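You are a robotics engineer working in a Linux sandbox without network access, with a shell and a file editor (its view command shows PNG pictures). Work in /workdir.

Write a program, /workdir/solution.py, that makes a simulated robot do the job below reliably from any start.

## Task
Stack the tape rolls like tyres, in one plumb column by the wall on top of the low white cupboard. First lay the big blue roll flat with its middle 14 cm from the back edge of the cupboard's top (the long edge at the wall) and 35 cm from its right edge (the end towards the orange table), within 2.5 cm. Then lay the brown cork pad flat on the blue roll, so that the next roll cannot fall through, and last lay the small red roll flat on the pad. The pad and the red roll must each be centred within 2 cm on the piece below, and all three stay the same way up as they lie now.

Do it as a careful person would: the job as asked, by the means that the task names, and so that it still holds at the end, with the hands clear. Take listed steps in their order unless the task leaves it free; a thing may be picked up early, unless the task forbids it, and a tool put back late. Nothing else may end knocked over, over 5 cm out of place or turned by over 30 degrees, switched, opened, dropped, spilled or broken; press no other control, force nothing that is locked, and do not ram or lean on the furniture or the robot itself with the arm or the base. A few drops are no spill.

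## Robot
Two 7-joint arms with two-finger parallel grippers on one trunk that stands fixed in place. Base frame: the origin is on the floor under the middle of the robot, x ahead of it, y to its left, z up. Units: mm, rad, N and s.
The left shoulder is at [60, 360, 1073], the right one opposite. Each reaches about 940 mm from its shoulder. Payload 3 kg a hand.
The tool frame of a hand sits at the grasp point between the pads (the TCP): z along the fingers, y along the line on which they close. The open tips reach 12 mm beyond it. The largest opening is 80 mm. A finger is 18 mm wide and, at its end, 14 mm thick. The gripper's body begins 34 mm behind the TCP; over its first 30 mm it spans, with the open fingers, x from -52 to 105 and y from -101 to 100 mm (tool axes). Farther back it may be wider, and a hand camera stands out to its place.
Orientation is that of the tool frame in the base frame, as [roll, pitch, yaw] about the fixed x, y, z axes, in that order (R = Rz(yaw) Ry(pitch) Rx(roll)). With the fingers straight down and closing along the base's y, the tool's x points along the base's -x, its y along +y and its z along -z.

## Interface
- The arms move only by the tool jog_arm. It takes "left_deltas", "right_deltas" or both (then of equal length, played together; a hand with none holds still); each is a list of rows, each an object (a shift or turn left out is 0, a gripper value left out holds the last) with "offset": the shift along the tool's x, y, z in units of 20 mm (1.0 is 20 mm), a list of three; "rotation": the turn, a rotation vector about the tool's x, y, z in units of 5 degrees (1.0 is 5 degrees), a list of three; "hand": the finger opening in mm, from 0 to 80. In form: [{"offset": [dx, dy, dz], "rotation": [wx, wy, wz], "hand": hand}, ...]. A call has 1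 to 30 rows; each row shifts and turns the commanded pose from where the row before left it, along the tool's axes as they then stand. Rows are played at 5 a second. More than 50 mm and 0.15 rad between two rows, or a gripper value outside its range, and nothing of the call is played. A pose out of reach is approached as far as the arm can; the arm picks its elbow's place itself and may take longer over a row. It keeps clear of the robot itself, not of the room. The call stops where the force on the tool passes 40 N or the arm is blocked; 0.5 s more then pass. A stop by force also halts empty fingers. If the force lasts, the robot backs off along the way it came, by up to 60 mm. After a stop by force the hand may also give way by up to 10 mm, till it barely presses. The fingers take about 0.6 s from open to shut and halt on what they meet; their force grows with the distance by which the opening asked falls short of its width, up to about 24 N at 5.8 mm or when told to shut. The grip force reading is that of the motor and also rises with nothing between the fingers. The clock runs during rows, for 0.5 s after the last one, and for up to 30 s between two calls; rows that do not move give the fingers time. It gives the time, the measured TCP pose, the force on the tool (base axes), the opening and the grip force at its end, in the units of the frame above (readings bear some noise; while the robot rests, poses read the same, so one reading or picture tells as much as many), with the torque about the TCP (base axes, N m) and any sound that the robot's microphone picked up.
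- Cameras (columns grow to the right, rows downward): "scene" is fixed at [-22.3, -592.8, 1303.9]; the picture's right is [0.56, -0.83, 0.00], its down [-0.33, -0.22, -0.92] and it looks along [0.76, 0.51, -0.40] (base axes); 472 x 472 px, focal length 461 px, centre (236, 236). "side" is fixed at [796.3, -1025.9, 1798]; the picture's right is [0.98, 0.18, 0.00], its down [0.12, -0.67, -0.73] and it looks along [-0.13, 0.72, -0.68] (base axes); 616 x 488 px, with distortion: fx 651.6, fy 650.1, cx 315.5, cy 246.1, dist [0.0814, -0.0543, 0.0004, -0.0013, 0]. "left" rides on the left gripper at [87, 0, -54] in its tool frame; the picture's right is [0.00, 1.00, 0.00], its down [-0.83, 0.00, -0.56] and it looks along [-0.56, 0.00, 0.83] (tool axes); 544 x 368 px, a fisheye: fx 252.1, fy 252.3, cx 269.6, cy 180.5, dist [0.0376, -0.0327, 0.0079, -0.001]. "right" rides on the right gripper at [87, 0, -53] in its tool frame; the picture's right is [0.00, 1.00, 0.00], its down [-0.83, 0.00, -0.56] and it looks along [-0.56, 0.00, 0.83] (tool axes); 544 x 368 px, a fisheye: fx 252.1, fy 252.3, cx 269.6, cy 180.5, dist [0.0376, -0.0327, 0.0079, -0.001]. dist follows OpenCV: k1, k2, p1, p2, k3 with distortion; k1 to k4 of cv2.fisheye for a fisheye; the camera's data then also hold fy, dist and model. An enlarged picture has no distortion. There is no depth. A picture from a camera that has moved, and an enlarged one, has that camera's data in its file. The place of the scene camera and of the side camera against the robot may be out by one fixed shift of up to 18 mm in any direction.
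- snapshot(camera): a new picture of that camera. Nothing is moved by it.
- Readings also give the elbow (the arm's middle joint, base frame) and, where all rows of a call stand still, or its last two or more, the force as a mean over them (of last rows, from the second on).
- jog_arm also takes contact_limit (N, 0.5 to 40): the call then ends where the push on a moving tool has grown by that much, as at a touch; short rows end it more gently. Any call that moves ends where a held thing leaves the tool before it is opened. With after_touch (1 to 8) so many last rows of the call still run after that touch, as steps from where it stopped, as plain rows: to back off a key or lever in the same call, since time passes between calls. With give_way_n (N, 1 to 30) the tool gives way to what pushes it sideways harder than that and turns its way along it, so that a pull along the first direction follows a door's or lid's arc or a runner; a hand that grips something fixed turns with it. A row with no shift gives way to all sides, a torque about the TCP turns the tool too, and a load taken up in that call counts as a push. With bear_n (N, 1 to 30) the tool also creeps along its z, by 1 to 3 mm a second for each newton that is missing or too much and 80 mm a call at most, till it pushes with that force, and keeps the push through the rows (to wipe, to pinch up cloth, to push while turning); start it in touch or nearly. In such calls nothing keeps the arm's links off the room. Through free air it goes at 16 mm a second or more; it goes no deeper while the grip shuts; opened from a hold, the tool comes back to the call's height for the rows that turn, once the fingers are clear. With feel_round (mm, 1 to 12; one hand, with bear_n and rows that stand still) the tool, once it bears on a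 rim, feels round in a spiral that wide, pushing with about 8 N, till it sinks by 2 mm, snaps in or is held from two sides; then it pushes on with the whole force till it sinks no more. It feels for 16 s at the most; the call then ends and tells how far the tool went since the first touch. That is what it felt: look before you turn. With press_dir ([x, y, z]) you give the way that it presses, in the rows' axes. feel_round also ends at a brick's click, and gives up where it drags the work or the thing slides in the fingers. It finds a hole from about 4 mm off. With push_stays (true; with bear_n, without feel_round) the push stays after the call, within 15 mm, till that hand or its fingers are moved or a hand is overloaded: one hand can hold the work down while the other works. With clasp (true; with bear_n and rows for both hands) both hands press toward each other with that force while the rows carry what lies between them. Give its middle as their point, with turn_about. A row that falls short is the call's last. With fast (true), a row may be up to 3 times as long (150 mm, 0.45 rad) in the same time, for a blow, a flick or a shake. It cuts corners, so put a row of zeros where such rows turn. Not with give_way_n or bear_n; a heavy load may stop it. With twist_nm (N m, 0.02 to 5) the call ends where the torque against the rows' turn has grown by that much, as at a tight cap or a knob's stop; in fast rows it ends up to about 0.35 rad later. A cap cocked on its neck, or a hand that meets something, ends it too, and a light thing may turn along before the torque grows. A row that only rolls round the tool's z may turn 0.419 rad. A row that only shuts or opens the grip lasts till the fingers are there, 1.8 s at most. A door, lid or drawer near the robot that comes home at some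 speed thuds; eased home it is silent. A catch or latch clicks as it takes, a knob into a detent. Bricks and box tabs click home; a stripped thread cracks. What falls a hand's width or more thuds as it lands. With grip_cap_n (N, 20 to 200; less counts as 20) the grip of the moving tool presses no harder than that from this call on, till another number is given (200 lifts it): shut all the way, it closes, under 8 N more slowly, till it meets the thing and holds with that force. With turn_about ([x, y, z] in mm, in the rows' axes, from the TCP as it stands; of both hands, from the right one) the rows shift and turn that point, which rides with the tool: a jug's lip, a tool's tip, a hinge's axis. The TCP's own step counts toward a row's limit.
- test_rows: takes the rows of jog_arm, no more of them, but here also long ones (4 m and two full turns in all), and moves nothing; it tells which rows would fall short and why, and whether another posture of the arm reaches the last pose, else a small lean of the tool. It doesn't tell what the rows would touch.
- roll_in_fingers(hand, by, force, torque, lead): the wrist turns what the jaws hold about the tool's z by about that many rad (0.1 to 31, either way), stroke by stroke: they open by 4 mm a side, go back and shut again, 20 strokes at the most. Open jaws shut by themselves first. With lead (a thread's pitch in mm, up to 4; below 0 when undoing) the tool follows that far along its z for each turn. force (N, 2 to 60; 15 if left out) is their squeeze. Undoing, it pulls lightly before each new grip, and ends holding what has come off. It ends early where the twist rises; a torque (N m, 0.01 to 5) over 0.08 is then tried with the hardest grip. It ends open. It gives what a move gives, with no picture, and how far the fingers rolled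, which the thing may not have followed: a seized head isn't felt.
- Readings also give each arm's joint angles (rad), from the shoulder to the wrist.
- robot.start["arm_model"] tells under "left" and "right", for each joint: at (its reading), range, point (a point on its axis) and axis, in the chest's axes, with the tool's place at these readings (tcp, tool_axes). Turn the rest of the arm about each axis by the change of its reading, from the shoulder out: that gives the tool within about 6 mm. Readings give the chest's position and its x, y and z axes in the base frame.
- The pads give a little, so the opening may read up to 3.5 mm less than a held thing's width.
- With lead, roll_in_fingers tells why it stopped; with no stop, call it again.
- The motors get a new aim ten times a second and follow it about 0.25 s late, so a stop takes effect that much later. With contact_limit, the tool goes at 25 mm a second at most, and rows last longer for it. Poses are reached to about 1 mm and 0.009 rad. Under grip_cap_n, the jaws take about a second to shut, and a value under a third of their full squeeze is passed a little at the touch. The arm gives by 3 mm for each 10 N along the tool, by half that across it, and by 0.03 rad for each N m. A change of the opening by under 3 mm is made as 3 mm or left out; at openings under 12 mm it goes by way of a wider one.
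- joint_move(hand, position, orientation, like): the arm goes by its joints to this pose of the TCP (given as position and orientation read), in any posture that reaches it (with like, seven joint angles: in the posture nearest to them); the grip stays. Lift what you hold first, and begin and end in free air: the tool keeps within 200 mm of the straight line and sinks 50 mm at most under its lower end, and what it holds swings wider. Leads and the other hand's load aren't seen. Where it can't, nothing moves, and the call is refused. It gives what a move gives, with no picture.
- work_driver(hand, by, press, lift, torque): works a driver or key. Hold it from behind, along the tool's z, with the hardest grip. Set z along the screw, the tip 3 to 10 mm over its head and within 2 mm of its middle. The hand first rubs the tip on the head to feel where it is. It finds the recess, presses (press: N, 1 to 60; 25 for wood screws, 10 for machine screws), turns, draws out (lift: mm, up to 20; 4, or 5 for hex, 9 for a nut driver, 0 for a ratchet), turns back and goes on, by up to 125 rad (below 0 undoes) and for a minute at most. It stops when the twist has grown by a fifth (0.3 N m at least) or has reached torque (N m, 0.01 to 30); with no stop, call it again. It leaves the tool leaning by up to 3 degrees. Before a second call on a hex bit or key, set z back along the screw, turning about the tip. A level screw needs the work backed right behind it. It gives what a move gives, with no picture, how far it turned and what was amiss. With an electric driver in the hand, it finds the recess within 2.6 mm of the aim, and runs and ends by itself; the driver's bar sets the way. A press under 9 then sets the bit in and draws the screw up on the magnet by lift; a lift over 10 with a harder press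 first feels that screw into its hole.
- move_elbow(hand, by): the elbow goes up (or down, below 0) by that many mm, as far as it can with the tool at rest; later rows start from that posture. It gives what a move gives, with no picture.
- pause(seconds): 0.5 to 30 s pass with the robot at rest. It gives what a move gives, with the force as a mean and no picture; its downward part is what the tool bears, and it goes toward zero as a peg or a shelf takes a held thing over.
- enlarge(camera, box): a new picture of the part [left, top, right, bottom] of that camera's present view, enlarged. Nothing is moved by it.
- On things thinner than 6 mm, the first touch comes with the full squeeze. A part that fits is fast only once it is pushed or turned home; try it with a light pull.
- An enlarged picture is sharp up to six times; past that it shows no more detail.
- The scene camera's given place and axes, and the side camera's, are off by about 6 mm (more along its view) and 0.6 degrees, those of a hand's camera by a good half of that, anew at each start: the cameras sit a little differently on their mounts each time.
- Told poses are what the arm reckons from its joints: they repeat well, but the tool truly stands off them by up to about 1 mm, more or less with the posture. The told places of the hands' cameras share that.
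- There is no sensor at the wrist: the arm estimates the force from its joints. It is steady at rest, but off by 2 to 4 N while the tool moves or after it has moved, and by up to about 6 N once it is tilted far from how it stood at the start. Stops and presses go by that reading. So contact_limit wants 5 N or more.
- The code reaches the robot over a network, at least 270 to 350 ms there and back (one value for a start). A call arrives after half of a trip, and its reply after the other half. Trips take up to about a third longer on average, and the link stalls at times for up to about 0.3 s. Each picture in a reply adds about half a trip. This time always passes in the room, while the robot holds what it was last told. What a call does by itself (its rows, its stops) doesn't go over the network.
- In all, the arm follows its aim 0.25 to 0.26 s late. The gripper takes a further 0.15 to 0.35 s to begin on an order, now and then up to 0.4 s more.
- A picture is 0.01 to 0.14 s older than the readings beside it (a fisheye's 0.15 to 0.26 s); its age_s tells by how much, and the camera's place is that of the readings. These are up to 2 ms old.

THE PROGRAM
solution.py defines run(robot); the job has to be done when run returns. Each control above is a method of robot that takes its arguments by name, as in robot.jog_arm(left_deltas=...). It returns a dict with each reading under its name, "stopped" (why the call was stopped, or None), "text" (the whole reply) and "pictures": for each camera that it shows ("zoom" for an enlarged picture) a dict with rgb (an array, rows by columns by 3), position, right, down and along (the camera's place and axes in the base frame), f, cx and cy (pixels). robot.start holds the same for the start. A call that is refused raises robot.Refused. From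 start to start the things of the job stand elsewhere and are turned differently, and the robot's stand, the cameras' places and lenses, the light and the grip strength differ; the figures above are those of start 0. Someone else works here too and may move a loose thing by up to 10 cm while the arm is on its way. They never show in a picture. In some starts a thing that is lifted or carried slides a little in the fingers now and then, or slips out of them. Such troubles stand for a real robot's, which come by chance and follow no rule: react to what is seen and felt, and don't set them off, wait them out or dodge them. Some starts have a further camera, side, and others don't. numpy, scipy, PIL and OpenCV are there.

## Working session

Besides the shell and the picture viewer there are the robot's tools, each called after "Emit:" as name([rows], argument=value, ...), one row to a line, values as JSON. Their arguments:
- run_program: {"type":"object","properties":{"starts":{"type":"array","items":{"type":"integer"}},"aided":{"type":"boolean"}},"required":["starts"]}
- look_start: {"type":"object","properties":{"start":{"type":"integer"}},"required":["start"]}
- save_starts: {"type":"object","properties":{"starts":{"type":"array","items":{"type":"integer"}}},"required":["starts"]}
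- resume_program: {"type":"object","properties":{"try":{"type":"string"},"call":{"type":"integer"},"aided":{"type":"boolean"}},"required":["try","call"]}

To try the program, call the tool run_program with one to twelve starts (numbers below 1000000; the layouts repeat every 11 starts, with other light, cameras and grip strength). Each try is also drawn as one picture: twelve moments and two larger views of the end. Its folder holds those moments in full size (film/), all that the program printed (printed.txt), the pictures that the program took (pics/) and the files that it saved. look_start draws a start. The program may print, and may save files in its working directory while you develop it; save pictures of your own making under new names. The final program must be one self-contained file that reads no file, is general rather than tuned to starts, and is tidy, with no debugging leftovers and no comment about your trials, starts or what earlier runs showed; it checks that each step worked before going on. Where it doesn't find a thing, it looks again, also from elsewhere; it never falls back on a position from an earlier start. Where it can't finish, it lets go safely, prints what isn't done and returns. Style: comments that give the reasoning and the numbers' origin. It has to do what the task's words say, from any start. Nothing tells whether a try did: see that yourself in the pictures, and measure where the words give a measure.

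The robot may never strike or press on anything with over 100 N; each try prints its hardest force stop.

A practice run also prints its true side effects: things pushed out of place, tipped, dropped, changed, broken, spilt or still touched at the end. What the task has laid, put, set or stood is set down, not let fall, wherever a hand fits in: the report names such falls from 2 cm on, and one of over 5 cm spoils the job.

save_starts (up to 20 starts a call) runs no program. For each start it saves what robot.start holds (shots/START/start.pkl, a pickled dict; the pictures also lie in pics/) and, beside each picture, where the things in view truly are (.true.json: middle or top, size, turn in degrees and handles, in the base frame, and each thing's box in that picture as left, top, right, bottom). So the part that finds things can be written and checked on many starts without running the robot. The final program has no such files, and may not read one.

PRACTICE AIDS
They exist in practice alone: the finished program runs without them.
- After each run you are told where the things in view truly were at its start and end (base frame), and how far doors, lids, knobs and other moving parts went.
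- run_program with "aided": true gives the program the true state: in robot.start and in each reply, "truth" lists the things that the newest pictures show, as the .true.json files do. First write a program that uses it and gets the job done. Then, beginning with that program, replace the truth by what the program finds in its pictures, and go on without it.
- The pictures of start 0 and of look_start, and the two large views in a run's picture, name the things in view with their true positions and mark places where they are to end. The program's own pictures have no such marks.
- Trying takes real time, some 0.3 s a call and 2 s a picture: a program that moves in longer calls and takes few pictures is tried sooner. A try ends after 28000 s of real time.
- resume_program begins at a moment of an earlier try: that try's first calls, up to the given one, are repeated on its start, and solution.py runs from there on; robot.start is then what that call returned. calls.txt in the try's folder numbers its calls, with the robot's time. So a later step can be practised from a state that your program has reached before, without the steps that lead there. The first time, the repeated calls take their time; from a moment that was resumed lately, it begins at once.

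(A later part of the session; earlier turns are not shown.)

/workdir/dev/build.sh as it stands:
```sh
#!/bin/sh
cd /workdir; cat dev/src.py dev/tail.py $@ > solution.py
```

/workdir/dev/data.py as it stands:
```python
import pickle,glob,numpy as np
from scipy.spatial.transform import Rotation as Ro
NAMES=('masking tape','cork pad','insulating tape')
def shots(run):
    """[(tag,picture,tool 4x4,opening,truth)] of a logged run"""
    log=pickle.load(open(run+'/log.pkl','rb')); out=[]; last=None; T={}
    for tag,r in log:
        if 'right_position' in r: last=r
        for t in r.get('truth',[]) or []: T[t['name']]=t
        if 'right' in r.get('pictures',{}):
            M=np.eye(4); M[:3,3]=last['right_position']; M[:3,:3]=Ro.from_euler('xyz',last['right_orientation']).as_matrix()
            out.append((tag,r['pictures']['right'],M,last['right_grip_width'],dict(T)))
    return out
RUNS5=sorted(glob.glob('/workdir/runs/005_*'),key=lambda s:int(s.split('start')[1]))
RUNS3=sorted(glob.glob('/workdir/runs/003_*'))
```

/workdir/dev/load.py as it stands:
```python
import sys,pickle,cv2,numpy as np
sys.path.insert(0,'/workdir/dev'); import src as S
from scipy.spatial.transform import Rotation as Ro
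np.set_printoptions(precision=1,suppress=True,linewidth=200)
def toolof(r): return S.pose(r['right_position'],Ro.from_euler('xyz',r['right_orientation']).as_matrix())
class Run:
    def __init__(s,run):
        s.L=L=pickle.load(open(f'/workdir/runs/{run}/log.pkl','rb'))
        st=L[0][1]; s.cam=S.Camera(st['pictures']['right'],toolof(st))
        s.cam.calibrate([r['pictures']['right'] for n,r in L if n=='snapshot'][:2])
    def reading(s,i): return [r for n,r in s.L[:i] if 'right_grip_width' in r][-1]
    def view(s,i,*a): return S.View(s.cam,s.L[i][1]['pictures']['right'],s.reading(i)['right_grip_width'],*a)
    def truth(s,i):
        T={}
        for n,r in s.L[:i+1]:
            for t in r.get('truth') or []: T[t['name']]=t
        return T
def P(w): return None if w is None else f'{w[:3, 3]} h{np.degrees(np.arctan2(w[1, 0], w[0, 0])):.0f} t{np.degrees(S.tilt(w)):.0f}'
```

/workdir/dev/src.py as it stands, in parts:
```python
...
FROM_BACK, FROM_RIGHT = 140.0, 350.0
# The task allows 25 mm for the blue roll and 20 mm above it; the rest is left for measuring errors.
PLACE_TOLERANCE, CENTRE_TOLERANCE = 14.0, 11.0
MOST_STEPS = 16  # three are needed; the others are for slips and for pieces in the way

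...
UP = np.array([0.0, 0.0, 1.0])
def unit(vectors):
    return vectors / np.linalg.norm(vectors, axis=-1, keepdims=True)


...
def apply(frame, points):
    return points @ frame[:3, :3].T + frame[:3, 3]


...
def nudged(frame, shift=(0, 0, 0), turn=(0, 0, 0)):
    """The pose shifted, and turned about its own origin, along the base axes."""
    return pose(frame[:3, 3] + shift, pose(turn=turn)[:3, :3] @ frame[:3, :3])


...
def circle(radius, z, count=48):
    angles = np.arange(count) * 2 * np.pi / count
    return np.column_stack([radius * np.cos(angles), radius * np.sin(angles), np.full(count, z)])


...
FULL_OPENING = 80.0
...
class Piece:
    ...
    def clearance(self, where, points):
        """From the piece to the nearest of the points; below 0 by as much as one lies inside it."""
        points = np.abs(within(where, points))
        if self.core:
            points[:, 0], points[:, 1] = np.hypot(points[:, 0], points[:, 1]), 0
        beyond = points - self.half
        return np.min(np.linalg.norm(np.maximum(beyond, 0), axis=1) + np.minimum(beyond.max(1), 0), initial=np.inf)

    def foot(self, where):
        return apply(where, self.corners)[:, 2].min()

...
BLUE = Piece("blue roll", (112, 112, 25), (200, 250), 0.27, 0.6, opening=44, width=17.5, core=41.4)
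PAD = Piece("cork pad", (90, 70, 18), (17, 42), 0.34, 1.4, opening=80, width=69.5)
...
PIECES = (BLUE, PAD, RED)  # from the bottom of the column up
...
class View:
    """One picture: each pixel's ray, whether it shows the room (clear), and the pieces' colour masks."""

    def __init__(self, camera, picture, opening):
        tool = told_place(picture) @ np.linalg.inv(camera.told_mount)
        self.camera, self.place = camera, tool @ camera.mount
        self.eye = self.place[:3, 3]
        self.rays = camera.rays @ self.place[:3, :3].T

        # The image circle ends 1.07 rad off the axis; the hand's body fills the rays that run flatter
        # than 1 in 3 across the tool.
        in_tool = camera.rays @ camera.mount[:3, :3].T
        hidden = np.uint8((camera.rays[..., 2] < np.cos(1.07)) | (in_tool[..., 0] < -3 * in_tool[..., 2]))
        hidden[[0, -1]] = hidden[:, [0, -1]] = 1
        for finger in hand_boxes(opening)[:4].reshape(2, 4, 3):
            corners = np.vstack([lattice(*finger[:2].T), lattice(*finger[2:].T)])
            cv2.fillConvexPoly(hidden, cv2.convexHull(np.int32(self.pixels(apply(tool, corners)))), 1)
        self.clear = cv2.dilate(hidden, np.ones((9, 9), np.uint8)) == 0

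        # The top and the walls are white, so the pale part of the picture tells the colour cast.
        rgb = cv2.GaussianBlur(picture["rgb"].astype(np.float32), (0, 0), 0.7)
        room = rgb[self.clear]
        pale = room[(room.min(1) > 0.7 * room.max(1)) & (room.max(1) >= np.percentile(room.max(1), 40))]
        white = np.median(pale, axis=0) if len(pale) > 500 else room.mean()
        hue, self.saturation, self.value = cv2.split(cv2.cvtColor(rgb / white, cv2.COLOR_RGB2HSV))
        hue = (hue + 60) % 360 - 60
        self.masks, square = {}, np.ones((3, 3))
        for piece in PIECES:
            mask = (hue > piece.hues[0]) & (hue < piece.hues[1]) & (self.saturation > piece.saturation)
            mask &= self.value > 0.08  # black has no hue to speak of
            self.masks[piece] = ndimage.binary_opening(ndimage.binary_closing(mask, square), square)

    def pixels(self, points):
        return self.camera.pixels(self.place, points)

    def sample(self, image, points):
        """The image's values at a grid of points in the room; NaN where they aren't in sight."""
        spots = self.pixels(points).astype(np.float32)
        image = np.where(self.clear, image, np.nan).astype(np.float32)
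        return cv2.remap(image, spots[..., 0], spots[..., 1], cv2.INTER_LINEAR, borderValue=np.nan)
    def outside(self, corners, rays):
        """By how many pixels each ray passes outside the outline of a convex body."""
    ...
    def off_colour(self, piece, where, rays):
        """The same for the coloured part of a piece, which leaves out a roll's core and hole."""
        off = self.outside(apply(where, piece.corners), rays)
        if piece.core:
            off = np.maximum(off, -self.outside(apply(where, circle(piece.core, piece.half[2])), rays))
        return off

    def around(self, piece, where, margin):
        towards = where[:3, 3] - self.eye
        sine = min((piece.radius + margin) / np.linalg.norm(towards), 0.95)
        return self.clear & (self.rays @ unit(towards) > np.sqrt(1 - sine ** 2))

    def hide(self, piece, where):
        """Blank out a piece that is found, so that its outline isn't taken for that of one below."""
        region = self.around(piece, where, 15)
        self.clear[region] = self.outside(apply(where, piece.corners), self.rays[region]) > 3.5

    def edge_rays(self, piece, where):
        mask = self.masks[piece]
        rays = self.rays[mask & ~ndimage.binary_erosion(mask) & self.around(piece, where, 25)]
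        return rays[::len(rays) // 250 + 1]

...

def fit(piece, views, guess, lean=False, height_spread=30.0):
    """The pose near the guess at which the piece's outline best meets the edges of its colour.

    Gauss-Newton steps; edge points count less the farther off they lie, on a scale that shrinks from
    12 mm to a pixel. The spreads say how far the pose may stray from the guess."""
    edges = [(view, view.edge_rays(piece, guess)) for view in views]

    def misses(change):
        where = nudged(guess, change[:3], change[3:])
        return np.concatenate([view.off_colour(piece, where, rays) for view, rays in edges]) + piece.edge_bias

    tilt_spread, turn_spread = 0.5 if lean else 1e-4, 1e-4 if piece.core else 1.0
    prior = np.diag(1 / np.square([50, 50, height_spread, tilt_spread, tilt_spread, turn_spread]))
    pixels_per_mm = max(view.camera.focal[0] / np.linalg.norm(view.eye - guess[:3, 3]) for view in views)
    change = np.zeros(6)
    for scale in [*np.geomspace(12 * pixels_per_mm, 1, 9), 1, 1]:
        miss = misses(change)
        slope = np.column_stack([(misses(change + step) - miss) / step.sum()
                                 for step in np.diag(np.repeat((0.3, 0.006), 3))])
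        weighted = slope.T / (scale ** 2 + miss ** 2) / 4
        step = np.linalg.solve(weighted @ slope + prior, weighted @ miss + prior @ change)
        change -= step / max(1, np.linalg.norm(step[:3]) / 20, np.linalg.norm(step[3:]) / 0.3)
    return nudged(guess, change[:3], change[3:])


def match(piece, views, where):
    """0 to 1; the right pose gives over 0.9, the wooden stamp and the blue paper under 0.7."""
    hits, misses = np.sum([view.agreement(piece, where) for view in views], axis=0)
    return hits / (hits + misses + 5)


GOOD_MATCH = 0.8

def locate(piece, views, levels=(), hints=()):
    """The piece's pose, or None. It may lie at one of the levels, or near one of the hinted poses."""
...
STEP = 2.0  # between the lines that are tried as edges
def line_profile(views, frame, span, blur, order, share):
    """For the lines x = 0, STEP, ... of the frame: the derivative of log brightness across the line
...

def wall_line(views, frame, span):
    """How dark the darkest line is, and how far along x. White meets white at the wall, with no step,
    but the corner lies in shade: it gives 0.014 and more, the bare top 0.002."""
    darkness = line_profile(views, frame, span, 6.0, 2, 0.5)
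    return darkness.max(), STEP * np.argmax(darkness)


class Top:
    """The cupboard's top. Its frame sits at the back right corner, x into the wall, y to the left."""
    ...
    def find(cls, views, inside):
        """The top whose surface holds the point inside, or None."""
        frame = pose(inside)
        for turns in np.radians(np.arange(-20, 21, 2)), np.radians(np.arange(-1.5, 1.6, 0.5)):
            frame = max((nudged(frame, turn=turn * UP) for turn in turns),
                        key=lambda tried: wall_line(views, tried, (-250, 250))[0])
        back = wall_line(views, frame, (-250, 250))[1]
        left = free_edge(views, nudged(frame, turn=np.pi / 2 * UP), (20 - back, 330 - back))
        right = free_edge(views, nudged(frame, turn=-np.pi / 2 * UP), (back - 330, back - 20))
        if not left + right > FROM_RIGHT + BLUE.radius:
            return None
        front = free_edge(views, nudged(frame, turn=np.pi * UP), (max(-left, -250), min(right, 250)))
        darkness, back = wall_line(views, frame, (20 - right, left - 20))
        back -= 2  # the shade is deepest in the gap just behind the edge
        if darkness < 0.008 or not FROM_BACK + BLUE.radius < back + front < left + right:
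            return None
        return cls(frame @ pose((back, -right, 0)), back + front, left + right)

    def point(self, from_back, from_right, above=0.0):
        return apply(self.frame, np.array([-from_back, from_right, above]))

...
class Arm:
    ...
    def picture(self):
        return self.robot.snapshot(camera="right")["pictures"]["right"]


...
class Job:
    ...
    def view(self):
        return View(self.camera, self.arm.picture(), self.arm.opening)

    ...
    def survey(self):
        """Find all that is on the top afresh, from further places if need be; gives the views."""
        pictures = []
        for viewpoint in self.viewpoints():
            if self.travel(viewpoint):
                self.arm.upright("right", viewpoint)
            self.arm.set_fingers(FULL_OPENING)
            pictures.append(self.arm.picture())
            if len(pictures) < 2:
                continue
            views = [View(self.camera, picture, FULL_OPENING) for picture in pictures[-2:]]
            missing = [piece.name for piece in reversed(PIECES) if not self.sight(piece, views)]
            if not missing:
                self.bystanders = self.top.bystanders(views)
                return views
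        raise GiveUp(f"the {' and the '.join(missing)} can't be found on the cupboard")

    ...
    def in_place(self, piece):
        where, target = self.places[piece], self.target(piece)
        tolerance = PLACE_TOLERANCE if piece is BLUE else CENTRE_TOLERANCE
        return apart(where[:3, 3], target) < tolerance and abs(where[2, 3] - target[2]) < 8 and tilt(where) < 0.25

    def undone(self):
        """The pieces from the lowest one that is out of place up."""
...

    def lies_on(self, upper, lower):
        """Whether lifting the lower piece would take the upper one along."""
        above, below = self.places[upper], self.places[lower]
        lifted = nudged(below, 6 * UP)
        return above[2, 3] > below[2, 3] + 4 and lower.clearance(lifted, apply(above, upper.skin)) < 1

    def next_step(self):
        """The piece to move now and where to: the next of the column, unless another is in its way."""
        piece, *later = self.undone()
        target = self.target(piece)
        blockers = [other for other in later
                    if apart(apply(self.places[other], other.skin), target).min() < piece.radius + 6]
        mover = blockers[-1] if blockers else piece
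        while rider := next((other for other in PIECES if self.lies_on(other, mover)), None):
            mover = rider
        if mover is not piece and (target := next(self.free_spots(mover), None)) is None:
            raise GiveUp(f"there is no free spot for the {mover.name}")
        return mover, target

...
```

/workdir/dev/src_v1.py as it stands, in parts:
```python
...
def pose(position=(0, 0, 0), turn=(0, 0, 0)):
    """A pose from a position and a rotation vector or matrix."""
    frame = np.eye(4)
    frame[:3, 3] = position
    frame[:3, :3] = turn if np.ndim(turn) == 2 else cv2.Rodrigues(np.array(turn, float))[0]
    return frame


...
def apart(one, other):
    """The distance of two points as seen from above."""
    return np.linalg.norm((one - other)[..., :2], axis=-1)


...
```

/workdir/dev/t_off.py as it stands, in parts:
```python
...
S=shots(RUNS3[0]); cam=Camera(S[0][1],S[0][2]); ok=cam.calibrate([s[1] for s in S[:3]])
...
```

View /tmp/a.png

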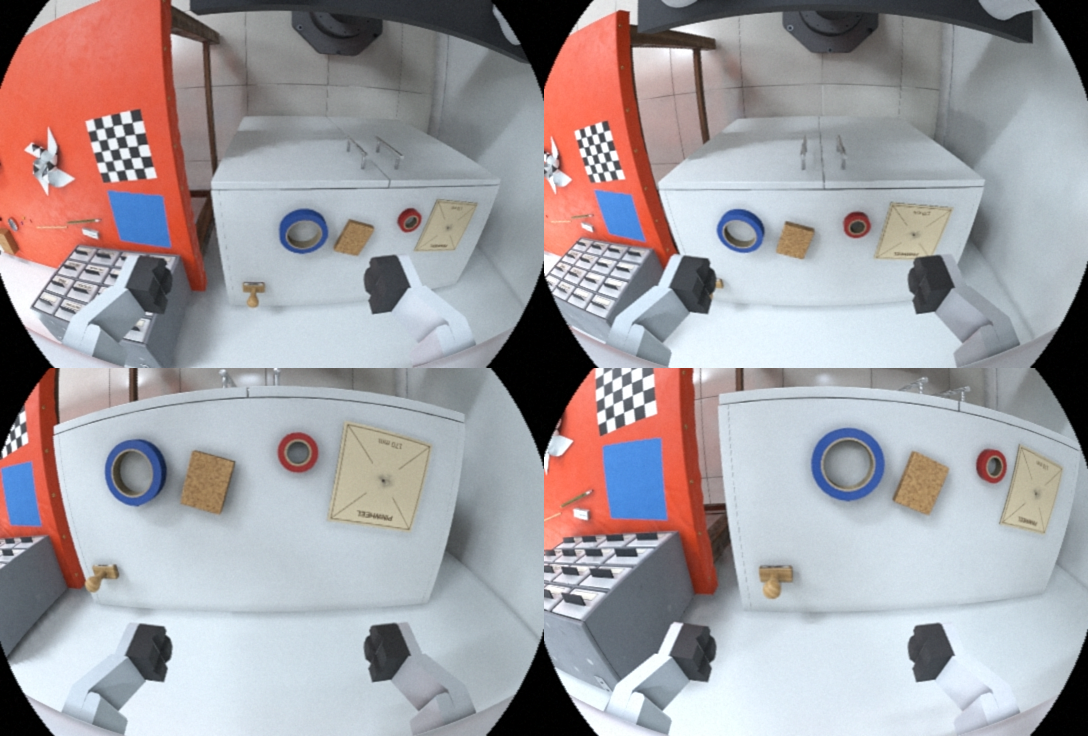

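```bash
cd /workdir && python3 - <<'E'
s=open('dev/src.py').read()
def rep(a,b,n=1):
    global s
    assert s.count(a)==n,(a,s.count(a))
    s=s.replace(a,b)
rep('''        for turns in np.radians(np.arange(-20, 21, 2)), np.radians(np.arange(-1.5, 1.6, 0.5)):
            frame = max((nudged(frame, turn=turn * UP) for turn in turns),
                        key=lambda tried: wall_line(views, tried, (-250, 250))[0])
''','''        # The broad shade at the wall gives the heading roughly, the sharp lines at the front finely.
        frame = max((nudged(frame, turn=turn * UP) for turn in np.radians(np.arange(-20, 21, 2))),
                    key=lambda tried: wall_line(views, tried, (-250, 250))[0])
        frame = max((nudged(frame, turn=turn * UP) for turn in np.radians(np.arange(-2.4, 2.5, 0.4))),
                    key=lambda tried: sharpness(views, nudged(tried, turn=np.pi * UP), (-250, 250)))
''')
rep('''def wall_line(''','''def sharpness(views, frame, span):
    """How crisp the lines within 300 mm along x are; greatest when the frame is square to them."""
    return np.sum(line_profile(views, frame, span, 2.5, 1, 0.72)[:int(300 / STEP)] ** 2)


def wall_line(''')

# fit
a=s.index("def fit("); b=s.index("def match(")
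s=s[:a]+'''def fit(piece, views, guess, lean=False, height_spread=30.0):
    """The pose near the guess at which the piece's outline best meets the edges of its colour.

    Gauss-Newton steps; edge points count less the farther off they lie, on a scale that shrinks to a
    pixel. A wide first scale mends a poor guess and a narrow one keeps a good guess from being drawn
    to other things, so both are tried. The spreads say how far the pose may stray from the guess."""
    edges = [(view, view.edge_rays(piece, guess)) for view in views]

    def misses(change):
        where = nudged(guess, change[:3], change[3:])
        return np.concatenate([view.off_colour(piece, where, rays) for view, rays in edges]) + piece.edge_bias

    tilt_spread, turn_spread = 0.5 if lean else 1e-4, 1e-4 if piece.core else 1.0
    prior = np.diag(1 / np.square([50, 50, height_spread, tilt_spread, tilt_spread, turn_spread]))
    pixels_per_mm = max(view.camera.focal[0] / np.linalg.norm(view.eye - guess[:3, 3]) for view in views)

    def settle(reach):
        change = np.zeros(6)
        for scale in [*np.geomspace(reach * pixels_per_mm, 1.5, 9), 1.5, 1.5]:
            miss = misses(change)
            slope = np.column_stack([(misses(change + step) - miss) / step.sum()
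                                     for step in np.diag(np.repeat((0.3, 0.006), 3))])
            weighted = slope.T * (scale / (scale ** 2 + miss ** 2)) ** 2 / 2
            step = np.linalg.solve(weighted @ slope + prior, weighted @ miss + prior @ change)
            change -= step / max(1, np.linalg.norm(step[:3]) / 20, np.linalg.norm(step[3:]) / 0.3)
        return change

    change = max(map(settle, (4, 20)), key=lambda tried: np.sum(1 / (4 + misses(tried) ** 2)))
    return nudged(guess, change[:3], change[3:])


'''+s[b:]

rep('''    """One picture: each pixel's ray, whether it shows the room (clear), and the pieces' colour masks."""

    def __init__(self, camera, picture, opening):
''','''    """One picture: each pixel's ray, whether it shows the room (clear), and the pieces' colour masks.
    blue is the pose of the blue roll, if that is known."""

    def __init__(self, camera, picture, opening, blue=None):
''')
rep('''            self.masks[piece] = ndimage.binary_opening(ndimage.binary_closing(mask, square), square)
''','''            self.masks[piece] = ndimage.binary_opening(ndimage.binary_closing(mask, square), square)

        # The blue roll's core is as brown as cork, so it must not count for or against the pad.
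        self.cardboard = np.zeros_like(self.clear)
        if blue is not None:
            region = self.around(BLUE, blue, 0)
            rim = apply(blue, circle(BLUE.core + 2, BLUE.half[2]))
            self.cardboard[region] = self.outside(rim, self.rays[region]) < 1
''')
rep('''        return self.clear & (self.rays @ unit(towards) > np.sqrt(1 - sine ** 2))
''','''        return self.clear & (self.rays @ unit(towards) > np.sqrt(1 - sine ** 2))

    def evidence(self, piece, where, margin):
        """The pixels round a pose that can tell whether the piece is there."""
        return self.around(piece, where, margin) & ~(self.cardboard & (piece is PAD))
''')
rep("~ndimage.binary_erosion(mask) & self.around(piece, where, 25)]","~ndimage.binary_erosion(mask) & self.evidence(piece, where, 25)]")
rep('''        region = self.around(piece, where, 15)
        region[::2]''','''        region = self.evidence(piece, where, 15)
        region[::2]''')
rep("return View(self.camera, self.arm.picture(), self.arm.opening)","return View(self.camera, self.arm.picture(), self.arm.opening, self.places.get(BLUE))")
rep("views = [View(self.camera, picture, FULL_OPENING) for picture in pictures[-2:]]","views = [View(self.camera, picture, FULL_OPENING, self.places.get(BLUE)) for picture in pictures[-2:]]")

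rep('''# The task allows 25 mm for the blue roll and 20 mm above it; the rest is left for measuring errors.
PLACE_TOLERANCE, CENTRE_TOLERANCE = 14.0, 11.0
''','''# The task allows 25 mm for the blue roll and 20 mm above it; the edges are measured to 7 mm and the
# pieces to 3. A piece that is already covered may be off by half as much again before it is redone.
PLACE_TOLERANCE, CENTRE_TOLERANCE = 11.0, 9.0
''')
rep('''        tolerance = PLACE_TOLERANCE if piece is BLUE else CENTRE_TOLERANCE
''','''        tolerance = PLACE_TOLERANCE if piece is BLUE else CENTRE_TOLERANCE
        if self.rider(piece):
            tolerance *= 1.5
''')
a=s.index("    def lies_on("); b=s.index("    def next_step(")
s=s[:a]+'''    def rider(self, piece):
        """A piece that lies or leans on this one and would be lifted with it, or None."""
        lifted = nudged(self.places[piece], 6 * UP)
        for other, where in self.places.items():
            if where[2, 3] > lifted[2, 3] - 2 and piece.clearance(lifted, apply(where, other.skin)) < 1:
                return other
        return None

'''+s[b:]
rep('''        while rider := next((other for other in PIECES if self.lies_on(other, mover)), None):
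''','''        while rider := self.rider(mover):
''')
open('dev/src.py','w').write(s)
E
dev/build.sh; cat > dev/t_top.py <<'E'
import sys,glob,os; sys.path.insert(0,'/workdir/dev')
from load import *
from multiprocessing import Pool
def one(run):
    R=Run(run)
    idx=[k for k in range(len(R.L)) if R.L[k][0]=='snapshot' and R.reading(k)['right_position'][2]>1100]
    first=[k for k in idx if R.reading(k)['right_position'][2]>1200]; second=[k for k in idx if k not in first][:2]
    vs=[R.view(k) for k in first]; blue=S.locate(S.BLUE,vs); level=S.BLUE.foot(blue)
    found=[blue]+[S.locate(p,vs,[level]) for p in (S.PAD,S.RED)]; mid=np.mean([w[:2,3] for w in found if w is not None],axis=0)
    out=run
    for v,l in ((vs,level),(vs+[R.view(k) for k in second],800)):
        t=S.Top.find(v,(*mid,l))
        out+=' | '+('None' if t is None else f'h{np.degrees(np.arctan2(t.frame[1,0],t.frame[0,0])):5.1f} {t.depth} {t.length} goal {t.point(140,350)[:2]}')
    return out
runs=[os.path.basename(r) for r in sorted(glob.glob('/workdir/runs/*')) if os.path.basename(r)[:3] in sys.argv[1:]]
with Pool(4) as p: print('\n'.join(p.map(one,runs)))
E
python3 dev/t_top.py 006 007 010; cat dev/t_off.py | head -60
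```

```text
006_start33 | h -0.4 398.0 802.0 goal [ 805.  -112.3] | h -0.4 394.0 798.0 goal [ 803.  -112.3]
006_start41 | h  0.0 400.0 802.0 goal [ 510.5 -109.1] | h  0.0 398.0 802.0 goal [ 508.5 -109.1]
007_start44 | h  0.0 402.0 804.0 goal [ 810.6 -110.1] | h  0.0 398.0 798.0 goal [ 806.6 -108.1]
007_start45 | h  0.0 396.0 800.0 goal [ 505.6 -110.6] | h  0.0 398.0 800.0 goal [ 507.6 -110.6]
007_start46 | h  0.0 396.0 802.0 goal [ 701.9 -111.6] | h  0.0 398.0 800.0 goal [ 703.9 -109.6]
007_start47 | h  0.0 396.0 796.0 goal [ 500.8 -110.1] | h  0.0 394.0 796.0 goal [ 500.8 -110.1]
007_start48 | h  0.0 398.0 798.0 goal [ 505.1 -160.2] | h  0.0 398.0 798.0 goal [ 505.1 -160.2]
007_start49 | h  0.4 422.0 802.0 goal [ 503.3 -107.5] | h  0.4 422.0 806.0 goal [ 503.4 -109.5]
007_start50 | h  0.4 422.0 802.0 goal [ 555.7 -108.4] | h  0.4 396.0 798.0 goal [ 553.7 -108.5]
007_start51 | h  0.0 422.0 798.0 goal [ 509.6 -160.8] | h  0.0 422.0 800.0 goal [ 509.6 -162.8]
007_start53 | h  0.0 400.0 798.0 goal [ 559.  -159.7] | h  0.0 400.0 798.0 goal [ 559.  -159.7]
007_start54 | h  0.0 400.0 800.0 goal [ 508.7 -110.3] | h  0.0 422.0 800.0 goal [ 508.7 -110.3]
010_start0 | h  0.0 402.0 806.0 goal [ 810.1 -108.1] | h  0.4 396.0 802.0 goal [ 806.  -107.1]
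010_start1 | h  0.0 400.0 802.0 goal [ 508.8 -113.6] | h  0.0 400.0 798.0 goal [ 508.8 -111.6]
010_start10 | h  0.4 424.0 802.0 goal [ 511.5 -107.1] | h  0.4 424.0 800.0 goal [ 511.5 -107.1]
010_start21 | h  0.0 398.0 802.0 goal [ 511.2 -109.7] | h  0.0 398.0 800.0 goal [ 511.2 -109.7]
010_start24 | h  0.0 396.0 798.0 goal [ 703.8 -113. ] | h  0.0 396.0 796.0 goal [ 703.8 -111. ]
010_start5 | h  0.4 422.0 800.0 goal [ 511.4 -109.1] | h  0.4 422.0 800.0 goal [ 511.4 -109.1]
import sys,time; sys.path.insert(0,'dev')
from data import *
from src import *
np.set_printoptions(precision=1,suppress=True,linewidth=220,sign=' ')
def err(pc,W,t):
    if W is None: return 'none'
    e=W[:3,3]-t['centre']
    y=(np.degrees(np.arctan2(W[1,0],W[0,0]))-t['yaw']+90)%180-90
    return f"{e}"+(f" y{y:.0f}" if pc is PAD else '')+f" t{np.degrees(tilt(W)):.1f}"
ims=[]
for run in RUNS5:
    S=shots(run); cam=Camera(S[0][1],S[0][2]); ok=cam.calibrate([s[1] for s in S[1:3]]); T=S[4][4]
    V=[View(cam,s[1],s[3]) for s in S[1:5]]; t0=time.time()
    B=locate(BLUE,V[:2]); level=BLUE.foot(B); F=[B]+[locate(p,V[:2],[level]) for p in (PAD,RED)]
    mid=np.mean([w[:2,3] for w in F if w is not None],0); t1=time.time()
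    top=Top.find(V[:2],(*mid,level)); t2=time.time(); g=np.array(T['cupboard top']['top'])+[58,-50,0]
    line=f"{run[-7:]} {ok} {[w is not None for w in F]} {top and top.point(140,350)-g}"
    for pc,n in zip(PIECES[::-1],NAMES[::-1]):
        W=locate(pc,V[2:],[level,level+25,level+43][:PIECES.index(pc)+1]); line+=' | '+err(pc,W,T[n])
        for v in V[2:]: v.hide(pc,W)
    t3=time.time(); top=Top.find(V,(*mid,level)); P=top.bystanders(V[2:]); t4=time.time()
    st=np.array(T['rubber stamp']['centre']); tall=P[P[:,2]>level+6]
    print(line,'\n     ',top.point(140,350)-g,top.depth,top.length,np.degrees(top.frame[1,0]).round(1),len(P),'tall',tall.min(0)-st if len(tall) else None,tall.max(0)-st if len(tall) else None,np.diff([t0,t1,t2,t3,t4]))
S=shots(RUNS3[0]); cam=Camera(S[0][1],S[0][2]); ok=cam.calibrate([s[1] for s in S[:3]])
for hint in (0,1):
  V=[View(cam,s[1],s[3]) for s in S[-2:]]; T=S[-1][4]
  for pc,n in zip(PIECES[::-1],NAMES[::-1]):
    W=locate(pc,V,[800,825,843][:PIECES.index(pc)+1],[pose(np.array(T[n]['centre'])+[3,-3,2],np.radians(T[n]['yaw'])*UP)] if hint else []); print(n,err(pc,W,T[n]),W is not None and match(pc,V,W))
    if W is not None:
        for v in V: v.hide(pc,W)
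print(hand_pose((0,0,0),0.3,0.15)[:3,:3]-Ro.from_euler('z',.3).as_matrix()@Ro.from_euler('y',.15).as_matrix()@np.diag([-1,1,-1]))
```

```bash
cd /workdir && python3 dev/t_off.py | cut -c1-200
```

```text
_start5 True [True, True, True] [ 3.4  0.7  0.4] | [ 0.8  0.4 -0.2] t0.0 | [ 1.2 -0.3 -0.8] y-0 t0.0 | [ 1.1  0.2  0.2] t0.0 
      [ 3.4  0.7  0.4] 420.0 800.0 0.4 1154 tall [-13.  -47.2 -22.6] [ 35.6  41.1  61.4] [ 0.6  0.2  0.6  0.5]
start22 True [True, True, True] None | [-1.8 -1.   1.1] t0.0 | [-2.3 -0.4  1.7] y0 t0.0 | [-2.4 -0.3  0.8] t0.0 
      [-3.1 -3.4 -3.5] 396.0 798.0 -0.4 1202 tall [-23.3 -43.9 -26.5] [ 33.2  36.5  57.5] [ 0.6  0.2  0.6  0.5]
start23 True [True, True, True] [ 1.6  0.4 -0.6] | [ 1.1 -0.3 -2.4] t0.0 | [ 0.5  0.5 -2.6] y-0 t0.0 | [-0.1 -0.8 -1.5] t0.0 
      [ 1.6  0.4 -0.6] 398.0 802.0 0.0 1250 tall [-18.4 -47.6 -23.6] [ 37.6  40.4  60.4] [ 0.4  0.2  0.4  0.5]
start24 True [True, True, True] [-1.9 -2.9  0.1] | [-0.9 -1.6 -0.3] t0.0 | [-0.7 -1.2 -2.3] y0 t0.0 | [-0.8 -0.8  0.8] t0.0 
      [-1.9 -0.9  0.1] 396.0 796.0 0.0 1139 tall [-19.9 -40.9 -22.9] [ 36.1  31.1  61.1] [ 0.5  0.2  0.6  0.5]
start25 True [True, True, True] [ 6.9 -1.1 -1. ] | [ 2.  -0.5 -0.5] t0.0 | [ 1.9 -0.7 -0.8] y-0 t0.0 | [ 2.  -1.2 -1.7] t0.0 
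      [ 6.9 -1.1 -1. ] 402.0 802.0 0.0 1154 tall [-17.1 -41.1 -24. ] [ 38.9  30.9  60. ] [ 0.6  0.3  0.6  0.5]
start26 True [True, True, True] [ 1.8  0.1 -0.7] | [ 0.8 -0.3 -1. ] t0.0 | [ 0.8 -0.8 -0.9] y-1 t0.0 | [ 0.5 -0.4  0.9] t0.0 
      [ 3.8  0.1 -0.7] 400.0 800.0 0.0 1209 tall [-18.2 -47.9 -23.7] [ 37.8  32.1  60.3] [ 0.6  0.2  0.4  0.5]
start27 True [True, True, True] [ 2.3 -1.3 -0.8] | [ 0.6  1.  -0. ] t0.0 | [ 0.   0.7 -0.1] y-0 t0.0 | [ 0.1 -0.2 -0.1] t0.0 
      [ 2.3 -1.3 -0.8] 420.0 804.0 0.0 1117 tall [-15.7 -41.3 -23.8] [ 32.3  38.7  60.2] [ 0.6  0.3  0.7  0.5]
start28 True [True, True, True] [-3.4  0.8 -2.3] | [-2.8 -0.5  0.4] t0.0 | [-2.7 -0.5 -1.7] y-0 t0.0 | [-2.4 -0.5 -0.9] t0.0 
      [-1.3 -1.1 -2.3] 398.0 802.0 0.4 1127 tall [-19.7 -41.  -25.3] [ 28.8  39.3  58.7] [ 0.7  0.3  1.1  0.5]
start29 True [True, True, True] [ 1.2 -1.8 -0.6] | [-1.2 -0.1 -0.4] t0.0 | [-1.5 -1.   0.3] y-0 t0.0 | [-1.5 -1.1  0.2] t0.0 
      [ 1.2 -1.8 -0.6] 398.0 802.0 0.0 1111 tall [-18.8 -41.8 -23.6] [ 29.2  38.2  60.4] [ 0.6  0.3  1.2  0.5]
start30 True [True, True, True] [ 6.  -1.9 -0.4] | [ 1.8 -1.5  0.2] t0.0 | [ 2.  -1.7  0.8] y-0 t0.0 | [ 1.8 -1.2  1. ] t0.0 
      [ 6.  -1.9 -0.4] 400.0 800.0 0.0 1157 tall [-16.  -41.9 -23.4] [ 40.   30.1  60.6] [ 0.6  0.2  0.4  0.5]
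start31 True [True, True, True] [ 5.  -3.4 -3.7] | [-0.3 -0.2  1.3] t0.0 | [ 0.   0.2 -0.3] y0 t0.0 | [ 1.3 -0.4 -1.5] t0.0 
      [ 7.  -3.4 -3.7] 404.0 810.0 0.4 1193 tall [-17.4 -43.3 -26.7] [ 39.1  37.   57.3] [ 0.6  0.2  0.7  0.5]
start32 True [True, True, True] [ 4.   2.1 -0.2] | [ 1.2  0.2  1.2] t0.0 | [ 1.5  0.3 -0.5] y-0 t0.0 | [ 1.4  0.7  0.1] t0.0 
      [ 4.   2.1 -0.2] 398.0 800.0 0.4 1170 tall [-14.3 -45.8 -23.2] [ 34.2  42.5  60.8] [ 0.6  0.3  0.6  0.5]
insulating tape [-0.8  2.4  1.6] t0.0 0.9791666666666666
cork pad [-0.6  3.4 -0.4] y1 t0.0 0.9754901960784313
masking tape none False
insulating tape [-0.8  2.4  1.7] t0.0 0.9791666666666666
cork pad [-0.7  3.3 -0.3] y1 t0.0 0.9754901960784313
masking tape [-0.5  2.8  0.3] t0.0 0.9775784753363229
[[ 0.  0.  0.]
 [ 0. -0.  0.]
 [-0.  0.  0.]]
```

```bash
cd /workdir && cat > dev/t_fit.py <<'E'
"""close and in-hand views of aided runs: fit from perturbed guesses, old and new"""
import sys,glob,os,re; sys.path.insert(0,'/workdir/dev')
from load import *
import src_v1 as O
from multiprocessing import Pool
NAMES={S.BLUE:'masking tape',S.PAD:'cork pad',S.RED:'insulating tape'}
def one(run):
    R=Run(run); rng=np.random.default_rng(0); out=[]
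    for i in range(len(R.L)):
        if R.L[i][0]!='snapshot': continue
        tool=toolof(R.reading(i)); T=R.truth(i)
        if tool[2,3]>950: continue
        pc=min(NAMES,key=lambda p:np.linalg.norm(np.array(T[NAMES[p]]['centre'])-tool[:3,3])-(47 if p is S.BLUE else 0)*(abs(S.apart(np.array(T[NAMES[p]]['centre']),tool[:3,3])-47)<6))
        t=T[NAMES[pc]]; tl=np.radians(min(t['tilt'],180-t['tilt']))
        if np.linalg.norm(np.array(t['centre'])-tool[:3,3])>75: continue
        v=R.view(i,S.pose(T['masking tape']['centre'])); v0=R.view(i)
        c=[S.nudged(S.pose(t['centre'],np.radians(t['yaw'])*S.UP),turn=tl*np.array([np.cos(a),np.sin(a),0])) for a in (np.arange(24)*np.pi/12 if tl else [0])]
        ref=max(c,key=lambda w:S.match(pc,[v],w))
        for name,sh,tu in (('small',2,0.03),('slid',0,0),('big',7,0.2)):
            if name=='slid': g=S.nudged(ref,-11*tool[:3,2],tool[:3,1]*rng.choice([-1,1])*0.35)
            else: g=S.nudged(ref,rng.normal(size=3)*sh,rng.normal(size=3)*tu)
            r=[]
            for f,vv in ((O.fit,v0),(S.fit,v)):
                w=f(pc,[vv],g,lean=True)
                r+=[np.linalg.norm(w[:3,3]-t['centre']),np.degrees(np.arccos(min(1,w[:3,2]@ref[:3,2]))),S.match(pc,[vv],w)]
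            out.append((run,i,pc.name,name,*r))
    return out
runs=[os.path.basename(r) for r in sorted(glob.glob('/workdir/runs/*')) if os.path.basename(r)[:3] in sys.argv[1:]]
with Pool(4) as p: res=sum(p.map(one,runs),[])
for pc in ('blue roll','cork pad','red roll'):
    for name in ('small','slid','big'):
        a=np.array([r[4:] for r in res if r[2]==pc and r[3]==name])
        print(pc,name,len(a),'old med',np.median(a[:,:2],0),'bad',np.sum((a[:,0]>5)|(a[:,1]>8)),'rej',np.sum(a[:,2]<.8),'| new med',np.median(a[:,3:5],0),'bad',np.sum((a[:,3]>5)|(a[:,4]>8)),'rej',np.sum(a[:,5]<.8))
for r in res:
    if r[7]>5 or r[8]>8 or r[9]<0.85: print(r[:4],np.round(r[4:],2).tolist())
E
python3 dev/t_fit.py 009 010
```

```text
blue roll small 34 old med [1.4 0.3] bad 0 rej 0 | new med [1.4 0.3] bad 0 rej 0
blue roll slid 34 old med [2.  0.3] bad 8 rej 8 | new med [2.1 0.5] bad 13 rej 13
blue roll big 34 old med [1.7 0.3] bad 4 rej 3 | new med [1.9 0.4] bad 6 rej 6
cork pad small 74 old med [1.4 0.5] bad 3 rej 1 | new med [1.5 0.5] bad 0 rej 0
cork pad slid 74 old med [1.5 0.6] bad 9 rej 5 | new med [1.5 0.5] bad 6 rej 6
cork pad big 74 old med [1.5 0.5] bad 6 rej 4 | new med [1.5 0.5] bad 3 rej 2
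red roll small 58 old med [1.4 0.6] bad 1 rej 0 | new med [1.4 0.6] bad 0 rej 0
red roll slid 58 old med [1.5 0.8] bad 10 rej 8 | new med [1.5 0.8] bad 12 rej 11
red roll big 58 old med [1.6 0.9] bad 12 rej 10 | new med [1.5 0.8] bad 11 rej 11
('009_start51', 44, 'red roll', 'big') [14.07, 54.14, 0.37, 17.32, 51.74, 0.28]
('009_start51', 46, 'red roll', 'slid') [41.84, 40.03, 0.47, 11.62, 31.42, 0.17]
('010_start0', 21, 'blue roll', 'slid') [16.14, 50.46, 0.48, 7.6, 25.46, 0.13]
('010_start0', 23, 'blue roll', 'slid') [15.72, 52.11, 0.51, 9.09, 24.42, 0.14]
('010_start0', 62, 'cork pad', 'slid') [29.52, 21.15, 0.72, 29.97, 17.45, 0.7]
('010_start0', 64, 'cork pad', 'slid') [30.48, 17.16, 0.7, 30.46, 30.93, 0.68]
('010_start0', 84, 'red roll', 'big') [17.85, 43.56, 0.29, 17.45, 42.45, 0.29]
('010_start0', 86, 'red roll', 'big') [13.1, 28.27, 0.2, 13.41, 25.47, 0.2]
('010_start0', 106, 'red roll', 'big') [15.95, 24.22, 0.27, 16.4, 21.67, 0.27]
('010_start0', 108, 'red roll', 'slid') [26.66, 20.68, 0.72, 46.93, 18.37, 0.12]
('010_start1', 21, 'blue roll', 'slid') [20.84, 26.06, 0.64, 13.28, 26.37, 0.55]
('010_start1', 23, 'blue roll', 'slid') [15.81, 27.55, 0.62, 8.04, 27.88, 0.51]
('010_start1', 25, 'blue roll', 'big') [5.74, 34.77, 0.72, 8.0, 35.65, 0.72]
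('010_start1', 158, 'blue roll', 'big') [15.2, 31.99, 0.12, 21.06, 25.98, 0.09]
('010_start1', 220, 'red roll', 'slid') [2.09, 0.39, 1.0, 7.03, 10.73, 0.75]
('010_start1', 220, 'red roll', 'big') [6.38, 9.41, 0.82, 14.6, 20.5, 0.46]
('010_start1', 222, 'red roll', 'slid') [12.22, 14.21, 0.66, 11.46, 19.97, 0.38]
('010_start10', 21, 'blue roll', 'slid') [0.52, 0.37, 1.0, 5.03, 8.39, 0.79]
('010_start10', 23, 'blue roll', 'slid') [0.78, 0.41, 1.0, 5.55, 9.36, 0.78]
('010_start10', 25, 'blue roll', 'big') [1.61, 2.73, 1.0, 13.75, 19.01, 0.54]
('010_start10', 86, 'red roll', 'big') [9.92, 51.46, 0.33, 11.95, 27.98, 0.28]
('010_start21', 21, 'blue roll', 'slid') [0.8, 0.28, 1.0, 5.89, 10.93, 0.68]
('010_start21', 23, 'blue roll', 'slid') [0.51, 0.33, 1.0, 5.83, 10.9, 0.71]
('010_start21', 25, 'blue roll', 'big') [0.89, 1.23, 1.0, 8.54, 19.12, 0.55]
('010_start21', 86, 'red roll', 'big') [11.2, 49.25, 0.31, 11.77, 28.72, 0.26]
('010_start24', 24, 'blue roll', 'slid') [13.48, 13.38, 0.65, 9.04, 16.61, 0.48]
('010_start24', 26, 'blue roll', 'slid') [3.58, 3.87, 0.94, 11.42, 13.39, 0.48]
('010_start24', 28, 'blue roll', 'big') [15.28, 34.58, 0.4, 15.01, 30.74, 0.35]
('010_start24', 67, 'cork pad', 'slid') [30.29, 17.06, 0.79, 30.18, 16.78, 0.78]
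('010_start24', 67, 'cork pad', 'big') [31.81, 17.63, 0.78, 31.56, 17.32, 0.77]
('010_start24', 89, 'red roll', 'big') [17.56, 46.15, 0.48, 13.18, 27.1, 0.27]
('010_start24', 109, 'red roll', 'slid') [25.98, 19.86, 0.39, 20.86, 19.79, 0.15]
('010_start24', 111, 'red roll', 'slid') [24.37, 18.82, 0.43, 20.08, 19.44, 0.38]
('010_start5', 21, 'blue roll', 'slid') [12.66, 27.94, 0.49, 14.43, 44.09, 0.28]
('010_start5', 23, 'blue roll', 'slid') [13.39, 30.58, 0.46, 12.12, 44.29, 0.3]
('010_start5', 120, 'cork pad', 'slid') [0.61, 0.23, 1.0, 14.44, 9.1, 0.67]
('010_start5', 122, 'cork pad', 'slid') [1.07, 0.14, 1.0, 8.06, 7.51, 0.79]
('010_start5', 122, 'cork pad', 'big') [36.73, 18.82, 0.7, 5.12, 3.72, 0.9]
('010_start5', 138, 'blue roll', 'big') [5.36, 5.27, 0.87, 13.85, 10.29, 0.71]
('010_start5', 145, 'blue roll', 'slid') [9.4, 31.25, 0.42, 12.4, 43.42, 0.25]
('010_start5', 186, 'cork pad', 'slid') [0.4, 0.44, 1.0, 30.95, 15.45, 0.76]
('010_start5', 203, 'cork pad', 'big') [34.81, 35.12, 0.56, 32.22, 25.87, 0.71]
('010_start5', 225, 'red roll', 'slid') [25.72, 35.48, 0.57, 14.51, 35.53, 0.42]
('010_start5', 261, 'red roll', 'big') [17.87, 20.7, 0.17, 19.64, 17.57, 0.15]
('010_start5', 263, 'red roll', 'slid') [2.09, 0.19, 1.0, 17.12, 29.26, 0.32]
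('010_start5', 279, 'red roll', 'small') [1.95, 0.76, 0.85, 2.42, 0.36, 0.85]
('010_start5', 279, 'red roll', 'slid') [3.28, 2.78, 0.84, 4.85, 8.78, 0.78]
('010_start5', 279, 'red roll', 'big') [1.94, 0.79, 0.85, 2.4, 0.38, 0.85]
('010_start5', 284, 'red roll', 'slid') [6.18, 3.11, 0.9, 6.43, 3.2, 0.84]
('010_start5', 296, 'red roll', 'slid') [1.99, 0.28, 0.88, 5.62, 9.93, 0.77]
('010_start5', 296, 'red roll', 'big') [5.4, 6.22, 0.88, 5.92, 21.0, 0.65]
('010_start5', 301, 'red roll', 'slid') [3.72, 15.25, 0.77, 2.7, 15.54, 0.74]
('010_start5', 301, 'red roll', 'big') [8.16, 17.96, 0.53, 8.59, 15.5, 0.55]
```

```bash
cd /workdir && cp dev/src.py /tmp/keep.py && for v in A B C; do python3 - $v <<'E'
import sys
s=open('/tmp/keep.py').read(); v=sys.argv[1]
if v in 'AC':
    s=s.replace("weighted = slope.T * (scale / (scale ** 2 + miss ** 2)) ** 2 / 2","weighted = slope.T / (scale ** 2 + miss ** 2) / 4")
    s=s.replace("1.5, 9), 1.5, 1.5]","1, 9), 1, 1]").replace("(4, 20)","(2, 12)")
if v=='B': s=s.replace("1.5, 9), 1.5, 1.5]","1.5, 16), 1.5, 1.5]").replace("(4, 20)","(4, 30)")
if v=='C': s=s.replace("1, 9), 1, 1]","1, 16), 1, 1]")
open('/workdir/dev/src.py','w').write(s)
E
echo $v; python3 dev/t_fit.py 009 010 | head -9 | sed 's/old.*|//'; done; cp /tmp/keep.py dev/src.py
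```

```text
A
blue roll small 34  new med [1.4 0.3] bad 0 rej 0
blue roll slid 34  new med [2.  0.3] bad 8 rej 8
blue roll big 34  new med [1.7 0.3] bad 4 rej 3
cork pad small 74  new med [1.5 0.5] bad 0 rej 0
cork pad slid 74  new med [1.5 0.5] bad 6 rej 4
cork pad big 74  new med [1.5 0.5] bad 3 rej 3
red roll small 58  new med [1.4 0.6] bad 1 rej 0
red roll slid 58  new med [1.5 0.8] bad 9 rej 6
red roll big 58  new med [1.6 0.9] bad 12 rej 10
B
blue roll small 34  new med [1.4 0.3] bad 0 rej 0
blue roll slid 34  new med [1.7 0.4] bad 6 rej 6
blue roll big 34  new med [1.4 0.3] bad 0 rej 0
cork pad small 74  new med [1.5 0.5] bad 0 rej 0
cork pad slid 74  new med [1.5 0.5] bad 4 rej 4
cork pad big 74  new med [1.5 0.5] bad 1 rej 1
red roll small 58  new med [1.4 0.6] bad 0 rej 0
red roll slid 58  new med [1.4 0.6] bad 2 rej 1
red roll big 58  new med [1.4 0.8] bad 8 rej 7
C
blue roll small 34  new med [1.4 0.3] bad 0 rej 0
blue roll slid 34  new med [1.7 0.3] bad 5 rej 5
blue roll big 34  new med [1.5 0.3] bad 2 rej 2
cork pad small 74  new med [1.5 0.5] bad 0 rej 0
cork pad slid 74  new med [1.5 0.5] bad 3 rej 2
cork pad big 74  new med [1.5 0.5] bad 3 rej 3
red roll small 58  new med [1.4 0.6] bad 1 rej 0
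red roll slid 58  new med [1.4 0.7] bad 4 rej 3
red roll big 58  new med [1.6 0.8] bad 10 rej 9
```

```bash
cd /workdir && sed -i 's/1.5, 9), 1.5, 1.5\]/1.5, 16), 1.5, 1.5]/; s/(4, 20)), key/(4, 30)), key/' dev/src.py && grep -n 'geomspace\|settle, ' dev/src.py; grep -h 'locate' runs/00[679]*/trace.txt runs/010*/trace.txt | sort | uniq -c; python3 - <<'E'
import sys; sys.path.insert(0,'/workdir/dev')
from load import *
R=Run('010_start5'); v=R.view(279); rgb=R.L[279][1]['pictures']['right']['rgb']
f=cv2.GaussianBlur(rgb.astype(np.float32),(0,0),0.7); room=f[v.clear]
pale=room[(room.min(1)>0.7*room.max(1))&(room.max(1)>=np.percentile(room.max(1),40))]; h=cv2.cvtColor(f/np.median(pale,0),cv2.COLOR_RGB2HSV)
for y in range(172,198,2): print(y,[f"{(h[y,x,0]+60)%360-60:4.0f} {h[y,x,1]:.2f} {h[y,x,2]:.2f}" for x in (240,255,275,295,310)])
E
```

```text
423:        for scale in [*np.geomspace(reach * pixels_per_mm, 1.5, 16), 1.5, 1.5]:
432:    change = max(map(settle, (4, 30)), key=lambda tried: np.sum(1 / (4 + misses(tried) ** 2)))
      1     locate blue roll 0.91
      1     locate cork pad 0.85
      1     locate cork pad 0.86
      2     locate cork pad 0.9
      1     locate cork pad 0.91
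      1     locate red roll 0.85
      1     locate red roll 0.86
      5     locate red roll False
172 [' 222 0.56 0.46', ' 223 0.58 0.51', ' 222 0.58 0.53', ' 222 0.59 0.55', ' 223 0.41 0.58']
174 [' 224 0.42 0.46', ' 222 0.58 0.51', ' 222 0.58 0.54', ' 222 0.56 0.53', ' 231 0.11 0.64']
176 [' 223 0.13 0.52', ' 225 0.48 0.47', ' 224 0.54 0.54', ' 222 0.29 0.54', ' 297 0.01 0.63']
178 [' 218 0.01 0.49', ' 249 0.18 0.36', ' 233 0.36 0.42', ' -41 0.03 0.51', '   9 0.02 0.64']
180 ['  18 0.01 0.47', '  -1 0.15 0.33', ' -41 0.16 0.29', '   3 0.17 0.41', '  -5 0.02 0.64']
182 [' -33 0.02 0.43', '   5 0.19 0.32', '   1 0.21 0.29', '  -0 0.25 0.40', '  -2 0.02 0.64']
184 ['   5 0.06 0.38', '  -0 0.18 0.32', '   2 0.24 0.29', '  -3 0.25 0.40', '  11 0.03 0.65']
186 ['  -3 0.13 0.35', '   3 0.19 0.31', '   2 0.24 0.29', '  -2 0.26 0.39', '  -3 0.07 0.63']
188 ['   3 0.16 0.36', '   6 0.21 0.30', '   6 0.26 0.29', '  -0 0.26 0.40', '   3 0.15 0.53']
190 ['   4 0.18 0.36', '  -0 0.20 0.31', '   2 0.38 0.31', '   1 0.27 0.40', '   0 0.22 0.51']
192 ['   3 0.18 0.38', '   5 0.31 0.33', '   2 0.59 0.48', '  -1 0.30 0.41', '   2 0.24 0.52']
194 ['  11 0.21 0.38', '  -0 0.53 0.45', '   2 0.69 0.62', '   0 0.47 0.49', '   4 0.25 0.55']
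196 ['   7 0.25 0.41', '   2 0.67 0.61', '   1 0.73 0.65', '   0 0.64 0.63', '   4 0.26 0.57']
```

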